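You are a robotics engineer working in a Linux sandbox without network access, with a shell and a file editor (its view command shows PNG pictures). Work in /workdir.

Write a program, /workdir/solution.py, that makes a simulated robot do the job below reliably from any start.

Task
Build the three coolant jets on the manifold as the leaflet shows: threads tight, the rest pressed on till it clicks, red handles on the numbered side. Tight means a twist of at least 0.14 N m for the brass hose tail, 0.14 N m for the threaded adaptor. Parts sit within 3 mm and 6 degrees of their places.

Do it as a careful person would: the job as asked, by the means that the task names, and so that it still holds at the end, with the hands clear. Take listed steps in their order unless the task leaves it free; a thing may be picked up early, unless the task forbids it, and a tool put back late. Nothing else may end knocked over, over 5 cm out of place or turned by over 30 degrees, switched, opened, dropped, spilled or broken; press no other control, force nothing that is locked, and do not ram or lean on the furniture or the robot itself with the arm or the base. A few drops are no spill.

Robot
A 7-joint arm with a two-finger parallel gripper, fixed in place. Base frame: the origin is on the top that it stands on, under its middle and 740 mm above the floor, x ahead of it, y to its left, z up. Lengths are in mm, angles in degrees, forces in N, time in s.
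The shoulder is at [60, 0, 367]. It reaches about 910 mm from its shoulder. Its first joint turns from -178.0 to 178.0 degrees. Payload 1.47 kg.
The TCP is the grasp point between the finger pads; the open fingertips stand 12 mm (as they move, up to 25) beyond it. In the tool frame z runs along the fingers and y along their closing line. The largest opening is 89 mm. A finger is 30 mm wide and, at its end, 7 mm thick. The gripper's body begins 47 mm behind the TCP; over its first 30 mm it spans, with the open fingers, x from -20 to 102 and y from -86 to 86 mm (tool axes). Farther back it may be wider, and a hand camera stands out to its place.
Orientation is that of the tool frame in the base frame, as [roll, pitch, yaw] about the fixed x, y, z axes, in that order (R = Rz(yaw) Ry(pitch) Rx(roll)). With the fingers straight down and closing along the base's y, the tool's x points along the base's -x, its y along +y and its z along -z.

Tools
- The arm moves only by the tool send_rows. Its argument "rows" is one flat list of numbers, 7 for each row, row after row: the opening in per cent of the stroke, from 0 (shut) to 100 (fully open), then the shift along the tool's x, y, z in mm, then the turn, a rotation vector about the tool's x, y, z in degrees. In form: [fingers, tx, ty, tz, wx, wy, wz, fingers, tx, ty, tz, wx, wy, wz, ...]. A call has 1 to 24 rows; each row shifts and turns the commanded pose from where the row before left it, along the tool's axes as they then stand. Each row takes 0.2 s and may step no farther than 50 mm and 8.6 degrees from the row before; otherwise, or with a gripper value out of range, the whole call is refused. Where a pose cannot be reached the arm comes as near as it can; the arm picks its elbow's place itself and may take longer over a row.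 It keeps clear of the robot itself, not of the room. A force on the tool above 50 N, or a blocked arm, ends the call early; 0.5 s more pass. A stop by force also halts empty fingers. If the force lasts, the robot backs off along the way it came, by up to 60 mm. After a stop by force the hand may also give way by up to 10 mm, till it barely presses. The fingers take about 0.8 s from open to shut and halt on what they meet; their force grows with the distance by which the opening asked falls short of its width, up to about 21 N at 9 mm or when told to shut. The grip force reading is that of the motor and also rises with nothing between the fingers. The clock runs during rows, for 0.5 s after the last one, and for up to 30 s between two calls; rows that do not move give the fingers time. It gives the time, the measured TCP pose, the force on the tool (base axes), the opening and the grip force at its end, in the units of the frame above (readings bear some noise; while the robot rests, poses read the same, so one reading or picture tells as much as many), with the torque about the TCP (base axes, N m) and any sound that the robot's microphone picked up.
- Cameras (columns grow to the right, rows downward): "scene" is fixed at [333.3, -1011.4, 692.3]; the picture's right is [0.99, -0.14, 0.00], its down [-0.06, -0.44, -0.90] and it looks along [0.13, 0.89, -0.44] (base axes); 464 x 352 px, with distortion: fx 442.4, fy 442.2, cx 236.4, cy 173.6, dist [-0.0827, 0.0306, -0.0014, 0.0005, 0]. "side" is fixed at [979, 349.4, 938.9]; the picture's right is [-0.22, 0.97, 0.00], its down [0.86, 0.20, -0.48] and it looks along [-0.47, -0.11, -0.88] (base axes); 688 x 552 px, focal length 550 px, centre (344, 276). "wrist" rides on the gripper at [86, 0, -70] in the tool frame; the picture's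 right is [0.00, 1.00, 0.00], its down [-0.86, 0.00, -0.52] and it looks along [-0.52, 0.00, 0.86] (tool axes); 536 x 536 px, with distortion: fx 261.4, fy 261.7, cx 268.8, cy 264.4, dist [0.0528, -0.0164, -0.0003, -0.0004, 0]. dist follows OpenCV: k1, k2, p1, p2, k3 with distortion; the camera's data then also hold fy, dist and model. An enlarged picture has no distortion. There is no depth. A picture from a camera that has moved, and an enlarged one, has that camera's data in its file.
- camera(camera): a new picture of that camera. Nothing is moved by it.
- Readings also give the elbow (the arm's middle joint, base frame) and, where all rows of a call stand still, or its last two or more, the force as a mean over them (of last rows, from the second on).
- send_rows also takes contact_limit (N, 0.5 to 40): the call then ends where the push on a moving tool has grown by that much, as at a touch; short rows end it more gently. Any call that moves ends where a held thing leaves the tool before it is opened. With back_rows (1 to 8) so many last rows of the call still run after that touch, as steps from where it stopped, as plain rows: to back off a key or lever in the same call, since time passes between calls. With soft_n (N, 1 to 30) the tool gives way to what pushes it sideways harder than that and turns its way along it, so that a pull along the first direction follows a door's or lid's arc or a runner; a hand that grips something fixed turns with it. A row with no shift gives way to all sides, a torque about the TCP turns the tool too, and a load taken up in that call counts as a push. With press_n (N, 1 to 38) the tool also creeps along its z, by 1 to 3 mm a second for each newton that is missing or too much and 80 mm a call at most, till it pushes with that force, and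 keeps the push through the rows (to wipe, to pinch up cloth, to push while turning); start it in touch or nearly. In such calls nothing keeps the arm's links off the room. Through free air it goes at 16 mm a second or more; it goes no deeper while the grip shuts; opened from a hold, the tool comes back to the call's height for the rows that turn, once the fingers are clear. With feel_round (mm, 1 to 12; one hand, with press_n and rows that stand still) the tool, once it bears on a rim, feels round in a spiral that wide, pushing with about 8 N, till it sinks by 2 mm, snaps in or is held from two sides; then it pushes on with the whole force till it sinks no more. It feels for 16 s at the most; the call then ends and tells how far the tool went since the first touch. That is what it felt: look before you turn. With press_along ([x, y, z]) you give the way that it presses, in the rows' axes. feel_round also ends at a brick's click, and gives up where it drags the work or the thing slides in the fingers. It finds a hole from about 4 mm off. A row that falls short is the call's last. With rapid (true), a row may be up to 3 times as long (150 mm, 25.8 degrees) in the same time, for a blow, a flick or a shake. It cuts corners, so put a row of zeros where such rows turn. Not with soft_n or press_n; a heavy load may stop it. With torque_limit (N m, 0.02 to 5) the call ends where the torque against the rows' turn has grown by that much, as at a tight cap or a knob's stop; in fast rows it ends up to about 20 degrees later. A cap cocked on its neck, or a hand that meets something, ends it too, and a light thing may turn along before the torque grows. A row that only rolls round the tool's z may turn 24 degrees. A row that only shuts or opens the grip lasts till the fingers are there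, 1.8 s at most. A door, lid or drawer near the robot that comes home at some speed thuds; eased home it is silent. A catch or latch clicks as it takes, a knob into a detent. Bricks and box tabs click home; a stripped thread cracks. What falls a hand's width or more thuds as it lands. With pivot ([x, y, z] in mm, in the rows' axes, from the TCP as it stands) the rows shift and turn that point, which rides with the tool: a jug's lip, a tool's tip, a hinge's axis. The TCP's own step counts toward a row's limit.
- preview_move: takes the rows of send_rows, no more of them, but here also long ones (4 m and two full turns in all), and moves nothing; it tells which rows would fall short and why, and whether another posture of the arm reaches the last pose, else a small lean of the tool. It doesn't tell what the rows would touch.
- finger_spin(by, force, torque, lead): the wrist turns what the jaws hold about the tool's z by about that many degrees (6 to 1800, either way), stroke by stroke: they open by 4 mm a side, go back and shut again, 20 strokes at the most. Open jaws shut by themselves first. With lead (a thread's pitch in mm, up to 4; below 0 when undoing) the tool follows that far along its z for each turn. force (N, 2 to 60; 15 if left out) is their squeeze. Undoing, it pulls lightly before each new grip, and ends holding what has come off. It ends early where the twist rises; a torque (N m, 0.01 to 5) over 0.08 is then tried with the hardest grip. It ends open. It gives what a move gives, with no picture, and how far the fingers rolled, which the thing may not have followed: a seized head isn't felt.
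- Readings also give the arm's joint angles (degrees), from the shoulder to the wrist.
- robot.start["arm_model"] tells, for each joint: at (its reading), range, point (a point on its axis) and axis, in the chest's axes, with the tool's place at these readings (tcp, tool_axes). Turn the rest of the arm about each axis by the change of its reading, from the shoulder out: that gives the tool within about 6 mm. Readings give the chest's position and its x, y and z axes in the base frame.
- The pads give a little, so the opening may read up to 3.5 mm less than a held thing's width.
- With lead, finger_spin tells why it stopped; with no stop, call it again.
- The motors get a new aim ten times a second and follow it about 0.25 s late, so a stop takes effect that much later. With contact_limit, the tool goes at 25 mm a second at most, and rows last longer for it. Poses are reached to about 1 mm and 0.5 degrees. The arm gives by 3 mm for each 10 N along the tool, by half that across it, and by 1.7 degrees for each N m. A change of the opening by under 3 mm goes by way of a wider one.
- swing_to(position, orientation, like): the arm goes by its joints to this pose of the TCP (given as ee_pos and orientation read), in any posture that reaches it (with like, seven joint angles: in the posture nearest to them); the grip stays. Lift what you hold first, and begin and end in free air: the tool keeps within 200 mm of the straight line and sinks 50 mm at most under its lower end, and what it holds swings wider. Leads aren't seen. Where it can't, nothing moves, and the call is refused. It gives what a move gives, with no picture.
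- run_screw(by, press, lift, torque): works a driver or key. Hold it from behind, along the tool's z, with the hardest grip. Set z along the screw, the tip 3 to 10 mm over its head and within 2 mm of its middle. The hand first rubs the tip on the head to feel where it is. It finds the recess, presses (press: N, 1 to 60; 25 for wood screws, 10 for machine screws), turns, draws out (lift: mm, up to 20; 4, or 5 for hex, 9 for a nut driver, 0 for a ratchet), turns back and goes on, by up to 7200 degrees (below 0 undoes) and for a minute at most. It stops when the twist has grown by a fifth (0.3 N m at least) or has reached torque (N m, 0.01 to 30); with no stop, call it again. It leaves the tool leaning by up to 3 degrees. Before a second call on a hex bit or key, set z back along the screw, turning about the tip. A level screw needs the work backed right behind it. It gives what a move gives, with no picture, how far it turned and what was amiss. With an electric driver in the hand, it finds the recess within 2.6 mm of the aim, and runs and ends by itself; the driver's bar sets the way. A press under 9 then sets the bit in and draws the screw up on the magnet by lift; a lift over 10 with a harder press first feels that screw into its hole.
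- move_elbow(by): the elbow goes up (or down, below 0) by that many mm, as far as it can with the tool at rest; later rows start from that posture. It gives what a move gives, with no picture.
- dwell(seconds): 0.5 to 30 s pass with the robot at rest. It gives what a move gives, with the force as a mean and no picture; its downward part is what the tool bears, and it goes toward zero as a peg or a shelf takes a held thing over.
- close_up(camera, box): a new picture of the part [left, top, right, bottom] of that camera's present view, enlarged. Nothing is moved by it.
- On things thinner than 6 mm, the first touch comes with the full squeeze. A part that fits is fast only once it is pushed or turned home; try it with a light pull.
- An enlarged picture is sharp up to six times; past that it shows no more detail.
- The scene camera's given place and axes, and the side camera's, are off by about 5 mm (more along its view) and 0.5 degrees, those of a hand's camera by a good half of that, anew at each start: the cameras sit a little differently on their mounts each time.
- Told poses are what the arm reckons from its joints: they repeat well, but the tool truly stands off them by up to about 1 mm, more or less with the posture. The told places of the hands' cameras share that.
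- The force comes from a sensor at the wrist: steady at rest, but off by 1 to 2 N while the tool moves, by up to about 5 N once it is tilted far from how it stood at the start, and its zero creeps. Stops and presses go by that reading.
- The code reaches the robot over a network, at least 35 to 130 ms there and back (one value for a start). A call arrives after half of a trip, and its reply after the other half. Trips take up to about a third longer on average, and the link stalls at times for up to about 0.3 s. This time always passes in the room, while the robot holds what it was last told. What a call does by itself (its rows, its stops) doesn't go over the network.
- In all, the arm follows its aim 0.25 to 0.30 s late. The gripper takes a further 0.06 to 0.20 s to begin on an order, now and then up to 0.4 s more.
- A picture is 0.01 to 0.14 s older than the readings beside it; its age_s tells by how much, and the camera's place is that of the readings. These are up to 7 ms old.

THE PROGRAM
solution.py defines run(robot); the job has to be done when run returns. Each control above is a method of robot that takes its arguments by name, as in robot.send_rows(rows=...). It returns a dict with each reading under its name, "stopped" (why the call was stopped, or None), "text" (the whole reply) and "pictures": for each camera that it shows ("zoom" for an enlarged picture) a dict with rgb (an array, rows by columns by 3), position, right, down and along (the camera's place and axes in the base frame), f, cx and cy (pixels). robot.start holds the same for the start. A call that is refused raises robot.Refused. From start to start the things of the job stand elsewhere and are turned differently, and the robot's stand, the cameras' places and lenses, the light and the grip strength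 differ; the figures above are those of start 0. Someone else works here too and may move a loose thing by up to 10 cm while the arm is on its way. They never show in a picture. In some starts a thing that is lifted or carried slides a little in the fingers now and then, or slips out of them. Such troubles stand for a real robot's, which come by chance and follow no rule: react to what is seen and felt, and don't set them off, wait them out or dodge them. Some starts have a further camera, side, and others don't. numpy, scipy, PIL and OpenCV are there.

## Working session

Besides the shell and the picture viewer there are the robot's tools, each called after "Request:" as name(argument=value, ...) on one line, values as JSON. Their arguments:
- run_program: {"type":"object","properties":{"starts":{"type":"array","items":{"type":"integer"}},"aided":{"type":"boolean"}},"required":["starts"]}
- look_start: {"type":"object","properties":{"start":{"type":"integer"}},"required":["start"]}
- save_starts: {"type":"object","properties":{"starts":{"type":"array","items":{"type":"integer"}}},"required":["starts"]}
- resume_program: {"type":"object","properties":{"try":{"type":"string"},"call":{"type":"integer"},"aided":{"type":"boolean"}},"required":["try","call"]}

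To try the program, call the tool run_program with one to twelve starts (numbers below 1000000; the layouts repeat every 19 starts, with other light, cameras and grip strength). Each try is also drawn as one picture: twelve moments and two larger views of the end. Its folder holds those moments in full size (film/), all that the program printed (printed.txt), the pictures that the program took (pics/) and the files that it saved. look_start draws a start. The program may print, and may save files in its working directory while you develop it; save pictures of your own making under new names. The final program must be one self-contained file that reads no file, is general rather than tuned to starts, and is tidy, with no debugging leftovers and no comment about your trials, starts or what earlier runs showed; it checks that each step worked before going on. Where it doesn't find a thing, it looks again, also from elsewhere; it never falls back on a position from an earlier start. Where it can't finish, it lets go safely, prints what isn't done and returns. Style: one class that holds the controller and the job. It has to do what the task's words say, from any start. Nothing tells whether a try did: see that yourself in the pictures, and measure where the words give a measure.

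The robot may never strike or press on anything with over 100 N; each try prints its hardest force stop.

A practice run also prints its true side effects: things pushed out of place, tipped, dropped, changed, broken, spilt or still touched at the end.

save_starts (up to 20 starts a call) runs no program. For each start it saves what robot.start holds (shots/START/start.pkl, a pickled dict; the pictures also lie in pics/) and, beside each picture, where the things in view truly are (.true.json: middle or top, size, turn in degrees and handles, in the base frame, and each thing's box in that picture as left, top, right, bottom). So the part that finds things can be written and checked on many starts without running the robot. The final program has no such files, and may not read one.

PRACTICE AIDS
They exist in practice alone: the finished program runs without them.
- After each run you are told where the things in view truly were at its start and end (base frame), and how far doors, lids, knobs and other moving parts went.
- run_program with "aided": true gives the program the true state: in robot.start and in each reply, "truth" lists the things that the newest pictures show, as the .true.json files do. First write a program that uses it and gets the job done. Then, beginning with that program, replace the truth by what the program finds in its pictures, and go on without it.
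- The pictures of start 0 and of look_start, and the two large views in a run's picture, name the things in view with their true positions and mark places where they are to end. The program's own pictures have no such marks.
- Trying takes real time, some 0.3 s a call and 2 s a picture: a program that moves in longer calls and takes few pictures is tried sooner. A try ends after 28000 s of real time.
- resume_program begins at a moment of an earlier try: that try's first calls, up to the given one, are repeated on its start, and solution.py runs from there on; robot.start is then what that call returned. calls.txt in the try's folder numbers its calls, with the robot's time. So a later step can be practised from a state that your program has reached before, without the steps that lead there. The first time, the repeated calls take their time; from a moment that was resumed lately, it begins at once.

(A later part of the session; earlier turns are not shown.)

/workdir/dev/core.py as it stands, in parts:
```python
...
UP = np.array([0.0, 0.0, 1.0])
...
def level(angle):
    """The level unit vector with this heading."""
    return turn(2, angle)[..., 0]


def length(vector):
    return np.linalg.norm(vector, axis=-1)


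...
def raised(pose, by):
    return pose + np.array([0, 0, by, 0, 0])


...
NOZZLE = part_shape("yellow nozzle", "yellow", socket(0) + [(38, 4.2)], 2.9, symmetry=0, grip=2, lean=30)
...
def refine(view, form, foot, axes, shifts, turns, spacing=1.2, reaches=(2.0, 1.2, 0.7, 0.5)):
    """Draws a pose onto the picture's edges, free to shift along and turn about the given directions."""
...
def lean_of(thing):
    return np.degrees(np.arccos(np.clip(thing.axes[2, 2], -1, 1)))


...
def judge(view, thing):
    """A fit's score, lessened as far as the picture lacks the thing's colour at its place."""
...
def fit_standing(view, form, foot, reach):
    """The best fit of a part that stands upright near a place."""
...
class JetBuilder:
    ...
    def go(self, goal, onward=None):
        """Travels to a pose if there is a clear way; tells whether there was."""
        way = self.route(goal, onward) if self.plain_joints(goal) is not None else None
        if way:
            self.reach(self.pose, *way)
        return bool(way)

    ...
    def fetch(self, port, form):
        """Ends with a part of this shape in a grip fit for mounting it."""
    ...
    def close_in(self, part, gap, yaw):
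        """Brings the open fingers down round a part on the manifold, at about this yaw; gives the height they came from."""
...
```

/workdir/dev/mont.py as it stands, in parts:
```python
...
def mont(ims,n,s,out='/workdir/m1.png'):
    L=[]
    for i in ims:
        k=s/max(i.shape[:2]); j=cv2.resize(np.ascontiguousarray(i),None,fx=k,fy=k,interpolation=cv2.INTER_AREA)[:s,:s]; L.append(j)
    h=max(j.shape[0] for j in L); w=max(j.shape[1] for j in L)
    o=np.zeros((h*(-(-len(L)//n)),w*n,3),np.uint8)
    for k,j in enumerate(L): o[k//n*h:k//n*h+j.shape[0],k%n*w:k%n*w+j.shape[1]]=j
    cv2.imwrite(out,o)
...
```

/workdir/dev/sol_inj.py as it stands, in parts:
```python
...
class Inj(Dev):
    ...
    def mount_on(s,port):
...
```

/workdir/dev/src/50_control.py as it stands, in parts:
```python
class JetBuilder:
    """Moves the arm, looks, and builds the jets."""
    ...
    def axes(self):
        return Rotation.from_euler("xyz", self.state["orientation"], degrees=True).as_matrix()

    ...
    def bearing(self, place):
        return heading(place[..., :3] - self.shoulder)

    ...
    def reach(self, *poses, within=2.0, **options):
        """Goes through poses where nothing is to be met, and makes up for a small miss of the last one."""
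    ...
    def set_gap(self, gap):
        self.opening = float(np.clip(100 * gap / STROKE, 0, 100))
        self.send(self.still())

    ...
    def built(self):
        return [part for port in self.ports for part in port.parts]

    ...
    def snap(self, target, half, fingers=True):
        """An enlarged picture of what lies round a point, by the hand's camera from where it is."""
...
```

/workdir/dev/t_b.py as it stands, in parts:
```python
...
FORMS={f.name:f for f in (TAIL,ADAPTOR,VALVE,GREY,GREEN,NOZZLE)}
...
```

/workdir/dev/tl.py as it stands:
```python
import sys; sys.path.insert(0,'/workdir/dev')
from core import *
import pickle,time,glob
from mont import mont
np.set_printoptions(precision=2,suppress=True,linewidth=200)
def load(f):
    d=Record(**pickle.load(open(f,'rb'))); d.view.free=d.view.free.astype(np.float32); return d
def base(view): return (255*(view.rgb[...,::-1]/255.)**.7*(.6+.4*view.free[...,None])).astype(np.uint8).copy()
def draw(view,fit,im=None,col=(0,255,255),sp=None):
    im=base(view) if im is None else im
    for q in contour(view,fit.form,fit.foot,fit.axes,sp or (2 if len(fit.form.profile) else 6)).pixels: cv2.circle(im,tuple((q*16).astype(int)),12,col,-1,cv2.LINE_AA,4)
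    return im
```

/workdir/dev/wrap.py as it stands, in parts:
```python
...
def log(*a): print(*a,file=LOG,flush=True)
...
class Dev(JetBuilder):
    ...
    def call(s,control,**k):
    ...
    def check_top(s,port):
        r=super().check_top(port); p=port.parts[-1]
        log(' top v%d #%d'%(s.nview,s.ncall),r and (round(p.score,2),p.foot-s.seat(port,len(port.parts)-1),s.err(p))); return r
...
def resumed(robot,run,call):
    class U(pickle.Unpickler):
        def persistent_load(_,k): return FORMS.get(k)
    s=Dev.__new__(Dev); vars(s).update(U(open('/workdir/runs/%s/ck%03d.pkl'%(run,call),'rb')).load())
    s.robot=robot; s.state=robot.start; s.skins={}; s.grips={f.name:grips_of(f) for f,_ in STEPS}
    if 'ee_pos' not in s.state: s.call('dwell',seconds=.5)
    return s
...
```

View /workdir/m1.png

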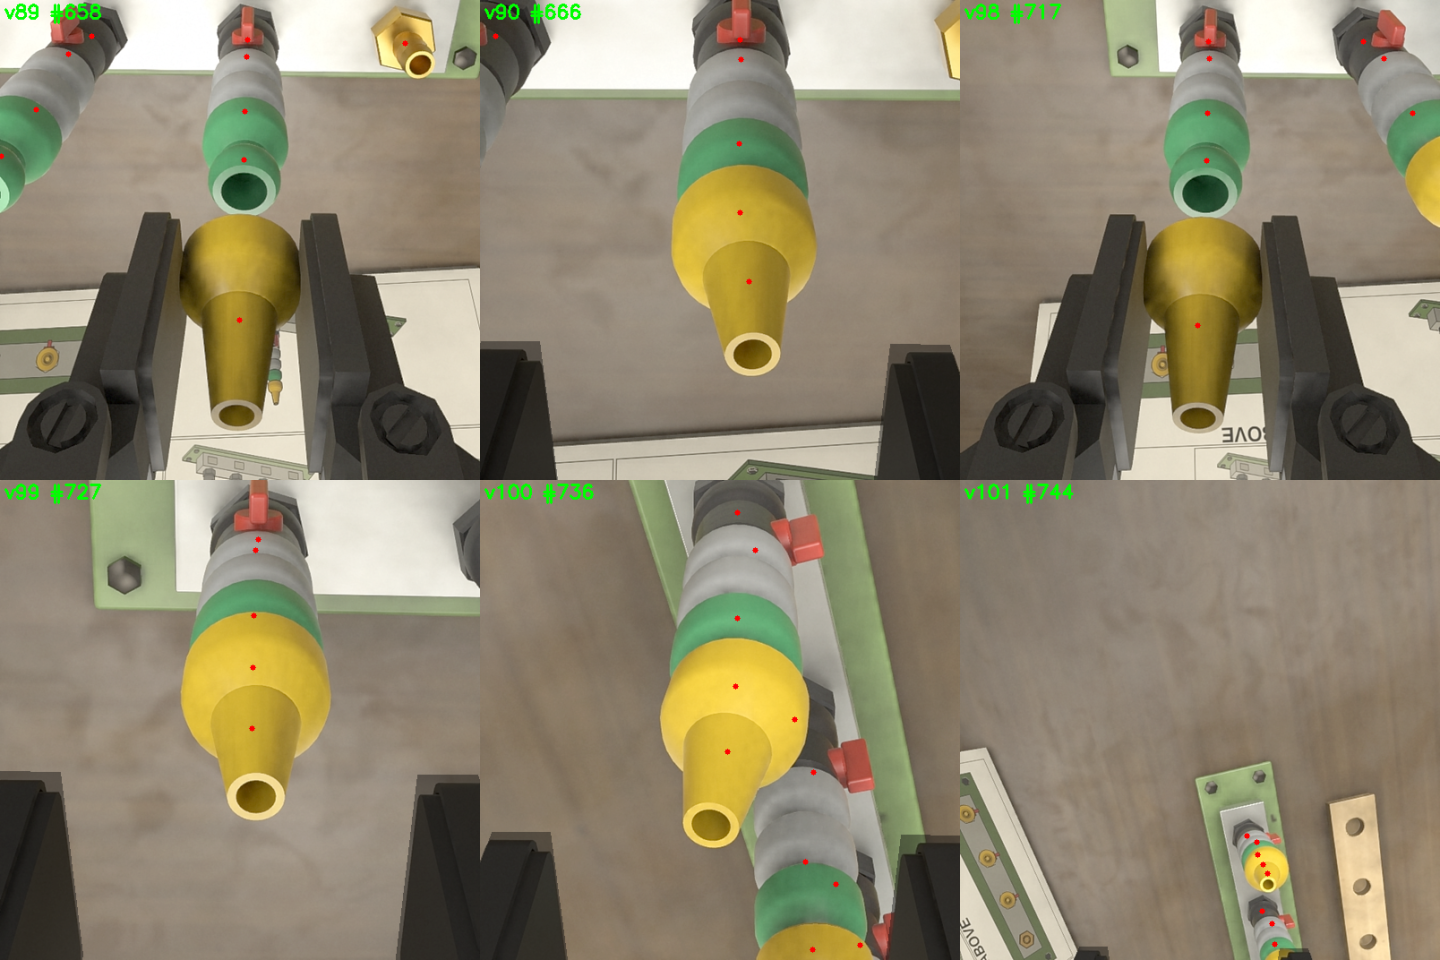

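```bash
cd /workdir; cd dev; cat > t_r.py <<'E'
from t_b import *
d=load('/workdir/runs/021_start65/v100.pkl'); v=d.view; q=d.built[3]; form=NOZZLE
seat=q[-2].foot+UP*(GREEN.height-SNAP_DEPTH); ims=[]
for rise in (0,4,8,11):
    fit=fit_standing(v,form,seat+UP*rise,3); print(rise,fit.foot-seat,fit.score)
    for _ in range(2):
        fit=refine(v,form,fit.foot,fit.axes,np.eye(3),np.eye(3)[:2]); print('   ',fit.foot-seat,round(fit.score,2),lean_of(fit).round(1),judge(v,fit))
    ims.append(draw(v,fit,sp=.8))
mont(ims,4,400)
print([t for t in d.truth if 'nozzle' in t['name']])
E
python3 t_r.py; grep -n "pop" -B3 -A3 ../runs/014_start27/log.txt | cut -c1-170; sed -n '655,690p' ../runs/021_start65/calls.txt | tr '\n' ';'
```

```text
0 [ 0.05 -0.79  0.  ] 0.38477782844740976
    [1.56 0.38 4.32] 0.43 1.2 0.43371840890924773
    [1.57 0.38 4.34] 0.43 1.2 0.433697196951865
4 [1.56 0.26 4.  ] 0.44533530628892526
    [1.58 0.37 4.25] 0.44 0.7 0.437457839798155
    [1.57 0.37 4.32] 0.43 1.2 0.4332922629940584
8 [3.22 1.01 8.  ] 0.31712411263397455
    [1.63 0.39 4.27] 0.44 0.4 0.43809366418256435
    [1.58 0.38 4.33] 0.43 1.1 0.4305020678222996
11 [ 0.11  0.57 11.  ] 0.24396896072970317
    [ 0.67  0.29 11.39] 0.29 1.4 0.28680846851316344
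    [ 1.34  0.61 13.25] 0.3 1.6 0.2973566312691917
[{'name': 'yellow nozzle', 'centre': [431.0, 148.0, 171.0], 'size': [26.0, 25.0, 38.0], 'yaw': -166.0, 'tilt': 3, 'foot_top_z': [151.0, 191.0]}, {'name': 'yellow nozzle', 'centre': [481.0, 198.0, 170.0], 'size': [26.0, 25.0, 38.0], 'yaw': -2.0, 'tilt': 2, 'foot_top_z': [150.0, 190.0]}, {'name': 'yellow nozzle', 'centre': [530.0, 248.0, 171.0], 'size': [26.0, 25.0, 38.0], 'yaw': 95.0, 'tilt': 6, 'foot_top_z': [150.0, 191.0]}]
147- pick v71 #423 [574.2 380.8   0. ] 0.94 err [ 0.2 -0.2  0. ] yaw 0/-116.0 tilt 0.0/0 | pose [210.   0.] gt 0 direct gap 24.8 foot [ 0.  -0.  26.4]
148- held v72 0.88 moved [-0.5 -1.4 -0.4] err [ 0.6 -0.4  0.5] yaw -75/170.0 tilt 0.2/0
149-   #428 send_rows [431.8, 148.3, 181.9] [-4.6, 2.0, 12.0] 24.8 ['hardest press of base, trunk or arm so far: 62 N']
150:   #429 send_rows [433.5, 147.2, 179.0] [-0.2, -0.4, 10.1] 24.8 ['heard: pop', 'hardest press of base, trunk or arm so far: 62 N']
151-   #430 send_rows [433.9, 147.2, 177.2] [0.4, -0.4, 10.6] 24.8 ['heard: snap', 'hardest press of base, trunk or arm so far: 62 N']
152- top v73 #434 (0.0, 0.94, array([ 1.5, -1.6,  3.2]), 'err [ 0.8 -0.8  0.5] yaw 0/170.0 tilt 0.0/2')
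153-== yellow nozzle 2 #434 t=1092 real=1029
--
169- held v81 0.89 moved [-0.3 -1.2 -0.6] err [ 0.7 -1.1  0.6] yaw -90/178.0 tilt 0.3/0
170-   #483 send_rows [530.6, 248.0, 182.3] [-3.6, -0.4, 9.8] 25.5 ['hardest press of base, trunk or arm so far: 62 N']
171-   #484 send_rows [530.4, 248.1, 181.7] [-3.8, -1.1, 12.6] 25.2 ['hardest press of base, trunk or arm so far: 62 N']
172:   #485 send_rows [533.0, 247.1, 178.5] [0.2, -0.3, 10.1] 25.2 ['heard: pop, snap', 'hardest press of base, trunk or arm so far: 62 N']
173- top v82 #489 (1.4, 0.93, array([ 1.6, -1.3,  3.2]), 'err [ 0.6 -0.7  0.9] yaw 0/177.0 tilt 0.0/2')
174->>> The three jets are built.
175-real 1171.8573138713837 sim 1189.8
655 1377.9 s send_rows;656 1378.0 s preview_move;657 1382.6 s send_rows;658 1382.6 s close_up;659 1384.1 s send_rows;660 1387.3 s send_rows;661 1389.5 s send_rows;662 1391.9 s send_rows;663 1393.1 s send_rows;664 1394.3 s send_rows;665 1396.1 s send_rows;666 1396.1 s close_up;667 1396.6 s preview_move;668 1401.4 s send_rows;669 1401.4 s close_up;670 1403.5 s preview_move;671 1405.1 s send_rows;672 1408.6 s send_rows;673 1409.8 s send_rows;674 1411.6 s send_rows;675 1411.7 s preview_move;676 1416.3 s send_rows;677 1416.3 s close_up;678 1417.8 s send_rows;679 1419.0 s send_rows;680 1421.0 s send_rows;681 1422.2 s send_rows;682 1424.0 s send_rows;683 1424.0 s close_up;684 1425.5 s send_rows;685 1426.7 s send_rows;686 1430.7 s send_rows;687 1431.9 s send_rows;688 1433.1 s send_rows;689 1434.3 s send_rows;690 1435.5 s send_rows;
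```

View /workdir/m1.png

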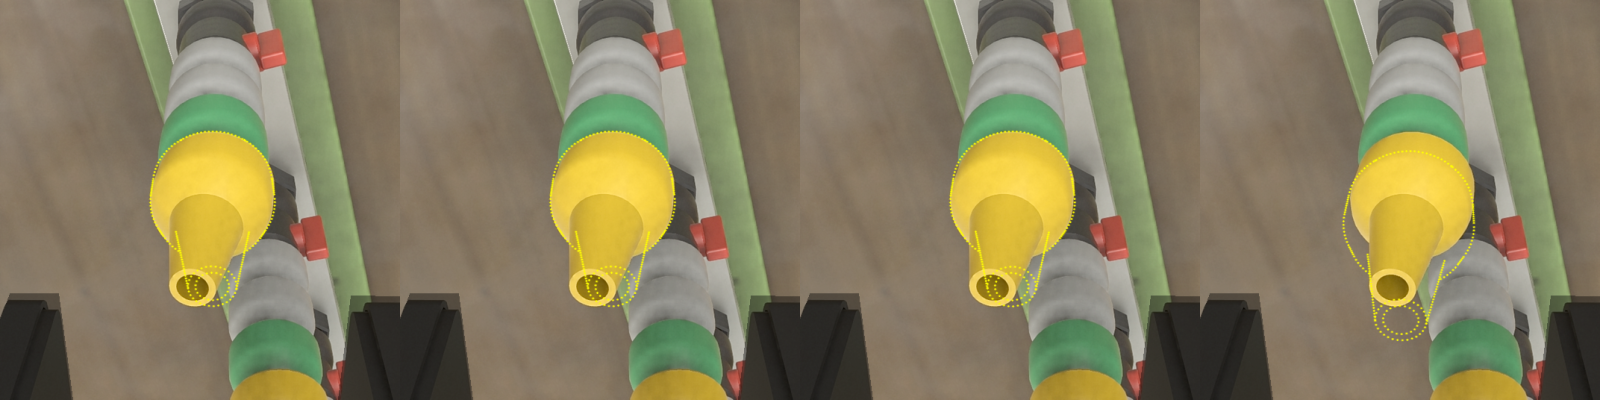

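```bash
cd /workdir; ls runs/021_start65/ck*; cat > dev/xp.py <<'E'
import sys
sys.path.insert(0,'/workdir/dev')
from wrap import *
def show(s,tag,ref):
    st=s.state; u=level(s.bearing(ref)); B=np.array([u,np.cross(UP,u),UP])
    log('%-6s'%tag,'cmd',B@(s.commanded[0]-ref),'pos',B@(s.tcp-ref),'F',B@st['ft_force'],'T',(B@st['ft_torque']*100).round(),st['finger_gap'],s.heard); s.heard=''
def step(s,d,ref,tag='',n=1,**k):
    """shift the commanded pose by d = (radial, tangential, up)"""
    u=level(s.bearing(ref)); w=d[0]*u+d[1]*np.cross(UP,u)+d[2]*UP; place,axes=s.commanded
    r=JetBuilder.call(s,'send_rows',rows=[float(v) for v in [s.opening,*(w@axes),0,0,0]+[s.opening,0,0,0,0,0,0]*n],**k)
    if not r['stopped'] and 'press_n' not in k: s.commanded=place+w,axes
    show(s,tag,ref); return np.array(s.state['ft_force'])
E
cat > solution.py <<'E'
import sys
sys.path.insert(0,'/workdir/dev')
from xp import *
def run(robot):
    s=resumed(robot,'021_start65',592)
    for n in (1,2,3):
        part=s.ports[n].parts[-1]; log('== jet',n)
        s.go(np.r_[part.foot[:2],225,135,0]); h=s.close_in(part,42,135); ref=s.tcp; show(s,'open',ref); s.set_gap(0); show(s,'shut',ref)
        k=0
        while k<6 and step(s,(0,0,.6),ref,'pull')[2]>-5: k+=1
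        step(s,(0,0,-.6*min(k+1,6)),ref,'back')
        for k in range(6):
            if step(s,(0,0,-1),ref,'push')[2]>15: break
        step(s,(0,0,k+1),ref,'back'); s.set_gap(42); show(s,'open',ref); s.reach(raised(s.pose,60))
    s.fetch(s.ports[1],NOZZLE)
    def press_on(seated):
        ref=seated[:3]; step(s,(0,0,-4),ref,'near')
        for k in range(15):
            step(s,(0,0,-1),ref,'press')
        step(s,(0,0,4),ref,'back')
    s.press_on=press_on; s.mount_on(s.ports[1]); s.check_top(s.ports[1])
E
```

```text
runs/021_start65/ck041.pkl
runs/021_start65/ck117.pkl
runs/021_start65/ck155.pkl
runs/021_start65/ck200.pkl
runs/021_start65/ck241.pkl
runs/021_start65/ck283.pkl
runs/021_start65/ck319.pkl
runs/021_start65/ck336.pkl
runs/021_start65/ck376.pkl
runs/021_start65/ck411.pkl
runs/021_start65/ck430.pkl
runs/021_start65/ck493.pkl
runs/021_start65/ck556.pkl
runs/021_start65/ck592.pkl
runs/021_start65/ck666.pkl
runs/021_start65/ck691.pkl
```

Request:
resume_program(try="021_start65", call=592, aided=true)

```text
start 65: the program ran to its end; ended at 1396 s after 116 calls; force stops 0; side effects: none; picture: runs/022_start65/film.png
truly, at the start (base frame, mm): brass hose tail middle [605.0, 307.0, 12.0], turned 133.0 degrees; threaded adaptor middle [692.0, 223.0, 18.0], turned 27.0 degrees; threaded adaptor middle [645.0, 335.0, 18.0], turned -32.0 degrees; threaded adaptor middle [621.0, 217.0, 18.0], turned 165.0 degrees; coolant valve middle [583.0, 54.0, 25.0], turned 37.0 degrees; coolant valve middle [518.0, 7.0, 25.0], turned -106.0 degrees; coolant valve middle [280.0, 85.0, 25.0], turned 42.0 degrees; long grey hose piece middle [373.0, -70.0, 26.0], turned -136.0 degrees; long grey hose piece middle [381.0, -128.0, 26.0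], turned -138.0 degrees; long grey hose piece middle [373.0, 3.0, 26.0], turned -66.0 degrees; short green hose piece middle [386.0, 184.0, 16.0], turned -128.0 degrees; short green hose piece middle [696.0, 401.0, 16.0], turned 69.0 degrees; short green hose piece middle [422.0, 308.0, 16.0], turned -76.0 degrees; yellow nozzle middle [484.0, 375.0, 19.0], turned -92.0 degrees; yellow nozzle middle [744.0, 299.0, 19.0], turned -138.0 degrees; yellow nozzle middle [806.0, 278.0, 19.0], turned 147.0 degrees
truly, at the end (base frame, mm): brass hose tail middle [382.0, 99.0, 49.0], turned 2.0 degrees; threaded adaptor middle [481.0, 198.0, 44.0], turned 120.0 degrees; threaded adaptor middle [530.0, 248.0, 44.0], turned -1.0 degrees; threaded adaptor middle [431.0, 149.0, 44.0], turned -179.0 degrees; coolant valve middle [484.0, 195.0, 78.0], turned 43.0 degrees; coolant valve middle [434.0, 146.0, 76.0], turned 45.0 degrees; coolant valve middle [534.0, 244.0, 78.0], turned 44.0 degrees; long grey hose piece middle [431.0, 149.0, 116.0], turned 172.0 degrees; long grey hose piece middle [531.0, 247.0, 118.0], turned -146.0 degrees; long grey hose piece middle [481.0, 198.0, 118.0], turned 175.0 degrees; short green hose piece middle [481.0, 198.0, 148.0], turned 28.0 degrees; short green hose piece middle [531.0, 247.0, 148.0], turned -1.0 degrees; short green hose piece middle [431.0, 149.0, 147.0], turned -166.0 degrees; yellow nozzle middle [484.0, 375.0, 19.0], turned -92.0 degrees; yellow nozzle middle [431.0, 149.0, 171.0], turned 170.0 degrees; yellow nozzle middle [806.0, 278.0, 19.0], turned 147.0 degrees
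```

```bash
cd /workdir; cut -c1-170 runs/022_start65/log.txt | sed 's/  */ /g'
```

```text
== jet 1
open cmd [ 0.2 0. -0.5] pos [0. 0. 0.] F [-0.6 -0.1 0.7] T [-0. -9. -1.] 41.6 heard: snapheard: pop
shut cmd [ 0.2 0. -0.5] pos [0. 0.1 0.1] F [-0.5 -0.1 0.9] T [ 1. -7. -1.] 26.0 
pull cmd [0.2 0. 0.1] pos [0. 0.1 0.1] F [-0.5 0. 0.9] T [ 1. -9. -2.] 26.0 
pull cmd [0.2 0. 0.7] pos [-0.1 0. 0.1] F [ 0.2 -0.1 -1.9] T [ 0. -10. -2.] 26.0 
pull cmd [0.2 0. 1.3] pos [0. 0. 0.2] F [-0.2 -0. -2.1] T [-0. -9. -2.] 26.0 
pull cmd [0.2 0. 1.9] pos [-0.1 0. 0.2] F [ 0.5 -0.1 -5.2] T [ 1. -11. -2.] 26.0 
back cmd [ 0.2 0. -0.5] pos [0.1 0.1 0.1] F [-0.9 -0.1 0.7] T [-0. -6. -3.] 26.0 
push cmd [ 0.2 0. -1.5] pos [0.3 0.1 0.1] F [-1.2 -0.1 3.2] T [-1. 0. -2.] 26.0 
push cmd [ 0.2 0. -2.5] pos [0.4 0.2 0.1] F [-2.2 0.1 5.4] T [-1. 6. -6.] 26.0 
push cmd [ 0.2 0. -3.5] pos [ 0.4 -0.1 0.1] F [-2.7 1.2 7.5] T [ 3. 6. -10.] 26.0 
push cmd [ 0.2 0. -4.5] pos [0.6 0.1 0.1] F [-4.6 0.3 10.4] T [ -3. 13. -13.] 26.0 
push cmd [ 0.2 0. -5.5] pos [0.7 0.2 0.1] F [-5.1 1.4 12.4] T [ 2. 12. -14.] 26.0 
push cmd [ 0.2 0. -6.5] pos [0.8 0.3 0. ] F [-6.2 1.6 14.7] T [ 5. 12. -12.] 26.0 
back cmd [ 0.2 0. -0.5] pos [0.3 0.1 0.1] F [-0. 2.1 0.7] T [ 11. -14. -7.] 26.0 
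open cmd [ 0.2 0. -0.5] pos [ 0.1 -0.6 -0.2] F [-0.5 0.1 0.6] T [-4. -6. -2.] 42.0 
== jet 2
open cmd [ 0.3 0.1 -0.1] pos [0. 0. 0.] F [-0.6 -0.1 0.5] T [-1. -7. -2.] 42.0 
shut cmd [ 0.3 0.1 -0.1] pos [ 0. -0.1 0.1] F [-0.6 -0.1 0.7] T [-2. -6. -2.] 24.8 
pull cmd [0.3 0.1 0.5] pos [ 0. -0.1 0.1] F [-0.5 -0.1 0.7] T [ 1. -6. -2.] 24.8 
pull cmd [0.3 0.1 1.1] pos [-0.1 -0. 0.9] F [-0.6 -0.1 0.3] T [ 1. -8. -2.] 24.8 
pull cmd [0.3 0.1 1.7] pos [-0. -0.1 0.9] F [-0.6 -0.1 0.3] T [-1. -9. -2.] 24.8 
pull cmd [0.3 0.1 2.3] pos [0. 0.1 1.8] F [-0.4 -0. 0.3] T [-1. -6. -2.] 24.8 
pull cmd [0.3 0.1 2.9] pos [0.4 0.7 2.5] F [-1. -0.7 0. ] T [-3. -2. -3.] 24.8 
pull cmd [0.3 0.1 3.5] pos [0.4 0.5 3.3] F [-0.9 -0.5 0. ] T [-4. -1. -3.] 24.8 
back cmd [ 0.3 0.1 -0.1] pos [ 0.5 0.4 -0.1] F [-1. -0.2 0.9] T [-3. -1. -2.] 24.8 
push cmd [ 0.3 0.1 -1.1] pos [ 0.5 0.4 -0.3] F [-1.2 -0.1 3. ] T [-4. -1. -2.] 24.8 
push cmd [ 0.3 0.1 -2.1] pos [ 0.1 0.3 -1.4] F [-1. -0.1 2.8] T [-3. -4. -1.] 24.8 
push cmd [ 0.3 0.1 -3.1] pos [ 0.4 0.3 -1.5] F [-1.6 -0.2 5.1] T [-2. 3. -2.] 24.8 
push cmd [ 0.3 0.1 -4.1] pos [ 0.5 0.2 -1.5] F [-2.4 -0.2 7.4] T [-1. 10. -2.] 24.8 
push cmd [ 0.3 0.1 -5.1] pos [ 1.1 0.2 -1.7] F [-3.1 -0.2 9.5] T [-1. 18. -2.] 24.8 
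push cmd [ 0.3 0.1 -6.1] pos [ 1.1 0.2 -1.7] F [-3.1 -0.2 9.5] T [-1. 18. -1.] 24.8 
back cmd [ 0.3 0.1 -0.1] pos [ 0.4 0.1 -0.6] F [-0.7 -0. 0.1] T [-2. -6. -2.] 24.8 
open cmd [ 0.3 0.1 -0.1] pos [ 0.6 0.1 -0.1] F [-0.5 0. 0.5] T [-3. -9. -1.] 42.0 
== jet 3
open cmd [-0.1 0.2 0.2] pos [0. 0. 0.] F [-0.4 0. 0.5] T [-2. -6. -2.] 42.0 
shut cmd [-0.1 0.2 0.2] pos [0. 0.1 0. ] F [-0.4 -0.1 0.7] T [-1. -4. -2.] 25.6 
pull cmd [-0.1 0.2 0.8] pos [0. 0.1 0. ] F [-0.4 0. 0.7] T [-3. -5. -2.] 25.6 
pull cmd [-0.1 0.2 1.4] pos [-0.1 0. 0.8] F [-0.4 0. 0.2] T [-1. -5. -1.] 25.6 
pull cmd [-0.1 0.2 2. ] pos [0. 0.2 1.7] F [-0.4 0.1 0.2] T [-3. -5. -2.] 25.6 
pull cmd [-0.1 0.2 2.6] pos [0. 0.2 1.6] F [-0.4 0.1 0.1] T [-4. -5. -2.] 25.6 
pull cmd [-0.1 0.2 3.2] pos [0. 0. 2.6] F [-0.3 0.1 0.2] T [-4. -3. -2.] 25.6 
pull cmd [-0.1 0.2 3.8] pos [0.1 0.2 3.6] F [-0.4 0. 0.1] T [-3. -5. -2.] 25.6 
back cmd [-0.1 0.2 0.2] pos [0.3 0.1 0.1] F [-0.4 0.1 0.5] T [-3. -5. -3.] 25.6 
push cmd [-0.1 0.2 -0.8] pos [ 0.5 0.1 -0.1] F [-0.4 0. 2.7] T [-2. -2. -2.] 25.6 
push cmd [-0.1 0.2 -1.8] pos [ 0.7 -0. -0.8] F [-0.8 0.1 4. ] T [-2. 1. -2.] 25.6 
push cmd [-0.1 0.2 -2.8] pos [ 0.7 -0. -1.6] F [-1. 0.1 3.8] T [-4. -0. -2.] 25.6 
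push cmd [-0.1 0.2 -3.8] pos [ 0.8 0. -1.6] F [-1.4 -0.1 5. ] T [-1. 5. -2.] 25.6 
push cmd [-0.1 0.2 -4.8] pos [ 0.8 -0.3 -1.7] F [-1.5 0.3 6.5] T [ 4. 7. -2.] 25.6 
push cmd [-0.1 0.2 -5.8] pos [ 0.9 0.1 -1.8] F [-2.1 -0.3 8.1] T [-4. 9. -2.] 25.6 
back cmd [-0.1 0.2 0.2] pos [ 0.1 -0.5 -0.8] F [-0.4 0. 0.4] T [-3. -6. -2.] 25.6 
open cmd [-0.1 0.2 0.2] pos [ 0.3 -0.3 0.3] F [-0.4 -0. 0.6] T [-2. -4. -2.] 41.6 
 pick v82 #627 [744.1 298.7 0. ] 0.95 err [ 0.1 -0.3 0. ] yaw 0/-138.0 tilt 0.0/0 | pose [195. 12.] gt 12 RELAY gap 25.6 foot [-13. -0. 28.]
 held v83 0.86 moved [ 0.2 -0.1 0.1] J [32, 46, 6, 96, -8, 27, 6] err [-0.3 -0.4 -0.1] yaw 21/-116.0 tilt 0.1/0
 put #634 [572.8 382.1 -0. ]
 pick v84 #642 [572.8 382.2 0. ] 0.95 err [-0.2 0.2 0. ] yaw 0/-116.0 tilt 0.0/0 | pose [210. 0.] gt 0 direct gap 24.8 foot [ 0.4 0. 26.5]
 held v85 0.90 moved [-0.3 0. -0.2] J [28, -4, -6, 141, -1, 42, 68] err [ 0. -0.3 0.2] yaw -75/169.0 tilt 0.2/0
near cmd [ 0. -0. 10.4] pos [-0.2 0.3 10.8] F [-0.3 -0.2 0.6] T [ 3. -4. -3.] 24.8 
press cmd [ 0. -0. 9.4] pos [-0.1 0.2 9.6] F [-0.4 -0.3 0.7] T [ 2. -5. -2.] 24.8 
press cmd [ 0. -0. 8.4] pos [-0.3 0.3 8.5] F [ 0.1 -1. 1.7] T [ -8. -14. -2.] 24.8 
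press cmd [ 0. -0. 7.4] pos [-0. 0.2 7.9] F [-0.2 -0.5 1.7] T [-3. -6. -2.] 24.8 
press cmd [ 0. -0. 6.4] pos [-0. 0.2 7.4] F [-0.1 -0.4 2.4] T [-1. -5. -2.] 24.8 
press cmd [ 0. -0. 5.4] pos [0.2 0. 6.7] F [-0.5 -0.2 3.7] T [-2. -3. -2.] 24.8 
press cmd [ 0. -0. 4.4] pos [ 0.5 -0.1 6.4] F [-1.1 -0.3 5.1] T [-3. -1. -2.] 24.8 
press cmd [ 0. -0. 3.4] pos [0.4 0.1 6. ] F [-1.2 -0.9 6.7] T [-5. -1. -1.] 24.8 
press cmd [ 0. -0. 2.4] pos [ 0.6 -0.1 5.8] F [-2.4 -0.6 7.6] T [-5. 2. -2.] 24.8 
press cmd [ 0. -0. 1.4] pos [0.6 0.1 5.1] F [-2.2 -1.1 8.6] T [-4. -1. -1.] 24.8 
press cmd [ 0. -0. 0.4] pos [0.7 0.1 4.6] F [-2.9 -1. 9.8] T [-5. 3. -2.] 24.8 
press cmd [ 0. -0. -0.6] pos [0.8 0. 4.4] F [-3.3 -1.3 11.2] T [-6. 4. -2.] 24.8 
press cmd [ 0. -0. -1.6] pos [0.9 0. 3.8] F [-4.3 -1.3 13.1] T [-6. 7. -2.] 24.8 
press cmd [ 0. -0. -2.6] pos [0.6 0.1 2.2] F [-3.5 -1.5 10.5] T [ 2. 5. -1.] 24.8 
press cmd [ 0. -0. -3.6] pos [0.7 0.2 0.9] F [-3.3 -1.4 10.6] T [-3. 2. -3.] 24.8 heard: snap
press cmd [ 0. -0. -4.6] pos [ 0.7 -0.1 0.3] F [-3.2 -1.4 10.5] T [-2. 4. -2.] 24.8 
back cmd [ 0. -0. -0.6] pos [ 0.3 -0.2 0.2] F [-0.2 -0.5 1.4] T [-0. -6. -3.] 24.8 
 top v86 #651 (0.94, array([0. , 0. , 0.3]), 'err [ 0.2 -0.5 -0.2] yaw -0/170.0 tilt 0.3/0')
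```

```bash
cd /workdir/dev; cat > t_s.py <<'E'
from t_b import *
def jets(run,ns):
  for n in ns:
    d=load(f'/workdir/runs/{run}/v%03d.pkl'%n); m=d.manifold; out=[]
    for k in (1,2,3):
        c=m.foot+m.axes[:,0]*70*(k-1.5)
        T=sorted([t for t in d.truth if t['name'] in FORMS and length(np.array(t['centre'][:2])-c[:2])<9 and t['centre'][2]>60],key=lambda t:t['centre'][2])
        out.append(' '.join('%d-%d/%d'%(*t['foot_top_z'],t['tilt']) for t in T))
    print(run[-2:],n,' | '.join(out))
jets('021_start65',[68,75,76,80,81,89,90,92,93,94,98,99,100]); jets('016_start51',[78,81,86,91]); jets('016_start50',[87,93,96]); jets('016_start49',[62,73]); jets('022_start65',[85,86])
E
python3 t_s.py
```

```text
65 68 51-102/0 90-143/0 131-163/0 | 51-102/0 91-144/0 | 51-102/0 90-143/0
65 75 51-102/0 90-143/0 131-163/0 | 51-102/0 91-144/0 169-201/0 | 51-102/0 90-143/0
65 76 51-102/0 90-143/0 131-163/0 | 52-103/0 91-144/0 132-164/0 | 51-102/0 90-143/0
65 80 51-102/0 90-143/0 131-163/0 | 52-103/0 91-144/0 132-164/0 | 51-102/0 90-143/0 169-201/1
65 81 51-102/0 90-143/0 131-163/0 | 52-103/0 91-144/0 132-164/0 | 52-103/0 91-144/0 132-164/0
65 89 51-102/0 90-143/0 131-163/0 189-227/0 | 52-103/0 91-144/0 132-164/0 | 52-103/0 91-144/0 132-164/0
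65 90 51-101/0 90-142/0 131-163/0 151-191/3 | 52-103/0 91-144/0 132-164/0 | 52-103/0 91-144/0 132-164/0
65 92 51-101/0 90-142/0 131-163/0 151-191/3 | 52-103/0 91-144/0 132-164/0 188-226/0 | 52-103/0 91-144/0 132-164/0
65 93 51-101/0 90-142/0 131-163/0 151-191/3 | 52-103/0 91-144/0 132-164/0 159-198/1 | 52-103/0 91-144/0 132-164/0
65 94 51-101/0 90-142/0 131-163/0 151-191/3 | 51-101/0 90-142/0 131-163/0 150-190/2 | 52-103/0 91-144/0 132-164/0
65 98 51-101/0 90-142/0 131-163/0 151-191/3 | 51-101/0 90-142/0 131-163/0 150-190/2 | 52-103/0 91-144/0 132-164/0 189-227/0
65 99 51-101/0 90-142/0 131-163/0 151-191/3 | 51-101/0 90-142/0 131-163/0 150-190/2 | 51-101/0 90-142/0 131-163/0 150-191/6
65 100 51-101/0 90-142/0 131-163/0 151-191/3 | 51-101/0 90-142/0 131-163/0 150-190/2 | 51-101/0 90-142/0 131-163/0 150-191/6
51 78 51-102/0 90-143/0 131-163/0 | 51-102/0 90-143/0 131-163/0 | 51-102/0 90-143/0 131-163/0
51 81 51-101/0 90-142/0 131-163/0 151-190/2 | 51-102/0 90-143/0 131-163/0 | 51-102/0 90-143/0 131-163/0
51 86 51-101/0 90-142/0 131-163/0 151-190/2 | 51-102/0 90-143/0 131-163/0 152-190/0 | 51-102/0 90-143/0 131-163/0
51 91 51-101/0 90-142/0 131-163/0 151-190/2 | 51-102/0 90-143/0 131-163/0 152-190/0 | 51-102/0 90-143/0 131-163/0 152-190/0
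50 87 51-102/0 90-143/0 131-163/0 | 51-102/0 90-143/0 131-163/0 | 51-102/0 90-143/0 131-163/0
50 93 51-102/0 90-143/0 131-163/0 152-190/0 | 51-102/0 90-143/0 131-163/0 152-190/0 | 51-102/0 90-143/0 131-163/0
50 96 51-102/0 90-143/0 131-163/0 152-190/0 | 51-102/0 90-143/0 131-163/0 152-190/0 | 51-101/0 90-142/0 131-163/0 151-190/1
49 62 51-102/0 90-143/0 131-163/0 | 51-102/0 90-143/0 131-163/0 | 51-102/0 90-143/0 131-163/0
49 73 51-102/0 90-143/0 131-163/0 152-190/0 | 51-102/0 90-143/0 131-163/0 152-190/0 | 51-102/0 90-143/0 131-163/0 151-189/0
65 85 51-102/0 90-143/0 131-163/0 189-227/0 | 52-103/0 91-144/0 132-164/0 | 52-103/0 91-144/0 132-164/0
65 86 51-102/0 90-143/0 131-163/0 151-190/0 | 52-103/0 91-144/0 132-164/0 | 52-103/0 91-144/0 132-164/0
```

```bash
cd /workdir; cat > solution.py <<'E'
import sys
sys.path.insert(0,'/workdir/dev')
from xp import *
def loop(s,ref,slack,limit,dz=-1.3,n=22,tag='press'):
    u=level(s.bearing(ref)); B=np.array([u,np.cross(UP,u),UP])
    for k in range(n):
        F=np.array(s.state['ft_force'])-slack
        if F[2]>limit: break
        d=np.r_[.5*F[:2]+.4*(ref-s.tcp)[:2],dz]; step(s,B@d,ref,tag)
def relax(s,ref):
    u=level(s.bearing(ref)); B=np.array([u,np.cross(UP,u),UP]); step(s,B@(s.tcp-s.commanded[0]),ref,'relax')
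def pull(s,ref,slack,F=-3,n=4):
    for k in range(n):
        if (step(s,(0,0,1),ref,'pull')-slack)[2]<F: break
    step(s,(0,0,-k-1),ref,'back')
def jets(s):
    s.snap(s.tcp-UP*80,90); m=s.manifold; out=[]
    for k in (1,2,3):
        T=sorted([t for t in s.truth if t['name'] in FORMS and length(np.array(t['centre'][:2])-s.ports[k].place[:2])<9 and t['centre'][2]>60],key=lambda t:t['centre'][2])
        out.append(' '.join('%d-%d/%d'%(*t['foot_top_z'],t['tilt']) for t in T))
    log('JETS',' | '.join(out))
def run(robot):
    s=resumed(robot,'021_start65',592)
    part=s.ports[2].parts[-1]; log('== jet 2')
    s.go(np.r_[part.foot[:2],225,135,0]); h=s.close_in(part,42,135); ref=s.tcp; slack=np.array(s.state['ft_force']); s.set_gap(0)
    loop(s,ref,slack,18); relax(s,ref); pull(s,ref,slack,-5); s.set_gap(42); show(s,'open',ref); s.reach(raised(s.pose,60)); jets(s)
    for n in (3,1):
        s.fetch(s.ports[n],NOZZLE); log('== nozzle on jet',n)
        def press_on(seated):
            ref=seated[:3]; slack=np.array(s.state['ft_force']); step(s,(0,0,-5),ref,'near')
            loop(s,ref,slack,17 if n==3 else 13.5,n=16); relax(s,ref); pull(s,ref,slack,-5)
            if n==1:
                for k in range(8):
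                    step(s,(0,1,0),ref,'side',n=0)
                    if abs(s.tcp-ref)[:2].max()>2.5: break
                step(s,(0,-k-1,0),ref,'back'); pull(s,ref,slack); loop(s,ref,slack,17); relax(s,ref); pull(s,ref,slack,-5)
        s.press_on=press_on; s.mount_on(s.ports[n]); show(s,'done',s.tcp); jets(s)
E
```

```text
(no output)
```

Request:
resume_program(try="021_start65", call=592, aided=true)

```text
start 65: the program ran to its end; ended at 1449 s after 152 calls; force stops 0; side effects: none; picture: runs/023_start65/film.png
truly, at the start (base frame, mm): brass hose tail middle [605.0, 307.0, 12.0], turned 133.0 degrees; threaded adaptor middle [692.0, 223.0, 18.0], turned 27.0 degrees; threaded adaptor middle [645.0, 335.0, 18.0], turned -32.0 degrees; threaded adaptor middle [621.0, 217.0, 18.0], turned 165.0 degrees; coolant valve middle [583.0, 54.0, 25.0], turned 37.0 degrees; coolant valve middle [518.0, 7.0, 25.0], turned -106.0 degrees; coolant valve middle [280.0, 85.0, 25.0], turned 42.0 degrees; long grey hose piece middle [373.0, -70.0, 26.0], turned -136.0 degrees; long grey hose piece middle [381.0, -128.0, 26.0], turned -138.0 degrees; long grey hose piece middle [373.0, 3.0, 26.0], turned -66.0 degrees; short green hose piece middle [386.0, 184.0, 16.0], turned -128.0 degrees; short green hose piece middle [696.0, 401.0, 16.0], turned 69.0 degrees; short green hose piece middle [422.0, 308.0, 16.0], turned -76.0 degrees; yellow nozzle middle [484.0, 375.0, 19.0], turned -92.0 degrees; yellow nozzle middle [744.0, 299.0, 19.0], turned -138.0 degrees; yellow nozzle middle [806.0, 278.0, 19.0], turned 147.0 degrees
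truly, at the end (base frame, mm): brass hose tail middle [382.0, 99.0, 49.0], turned 2.0 degrees; threaded adaptor middle [481.0, 198.0, 44.0], turned 120.0 degrees; threaded adaptor middle [530.0, 248.0, 44.0], turned -1.0 degrees; threaded adaptor middle [431.0, 149.0, 44.0], turned -179.0 degrees; coolant valve middle [484.0, 195.0, 78.0], turned 43.0 degrees; coolant valve middle [435.0, 146.0, 78.0], turned 46.0 degrees; coolant valve middle [533.0, 245.0, 78.0], turned 44.0 degrees; long grey hose piece middle [432.0, 148.0, 118.0], turned 173.0 degrees; long grey hose piece middle [530.0, 248.0, 118.0], turned -145.0 degrees; long grey hose piece middle [481.0, 198.0, 118.0], turned 175.0 degrees; short green hose piece middle [481.0, 198.0, 148.0], turned 28.0 degrees; short green hose piece middle [530.0, 248.0, 148.0], turned -1.0 degrees; short green hose piece middle [432.0, 148.0, 148.0], turned -165.0 degrees; yellow nozzle middle [484.0, 375.0, 19.0], turned -92.0 degrees; yellow nozzle middle [530.0, 248.0, 171.0], turned 169.0 degrees; yellow nozzle middle [431.0, 148.0, 171.0], turned 95.0 degrees
```

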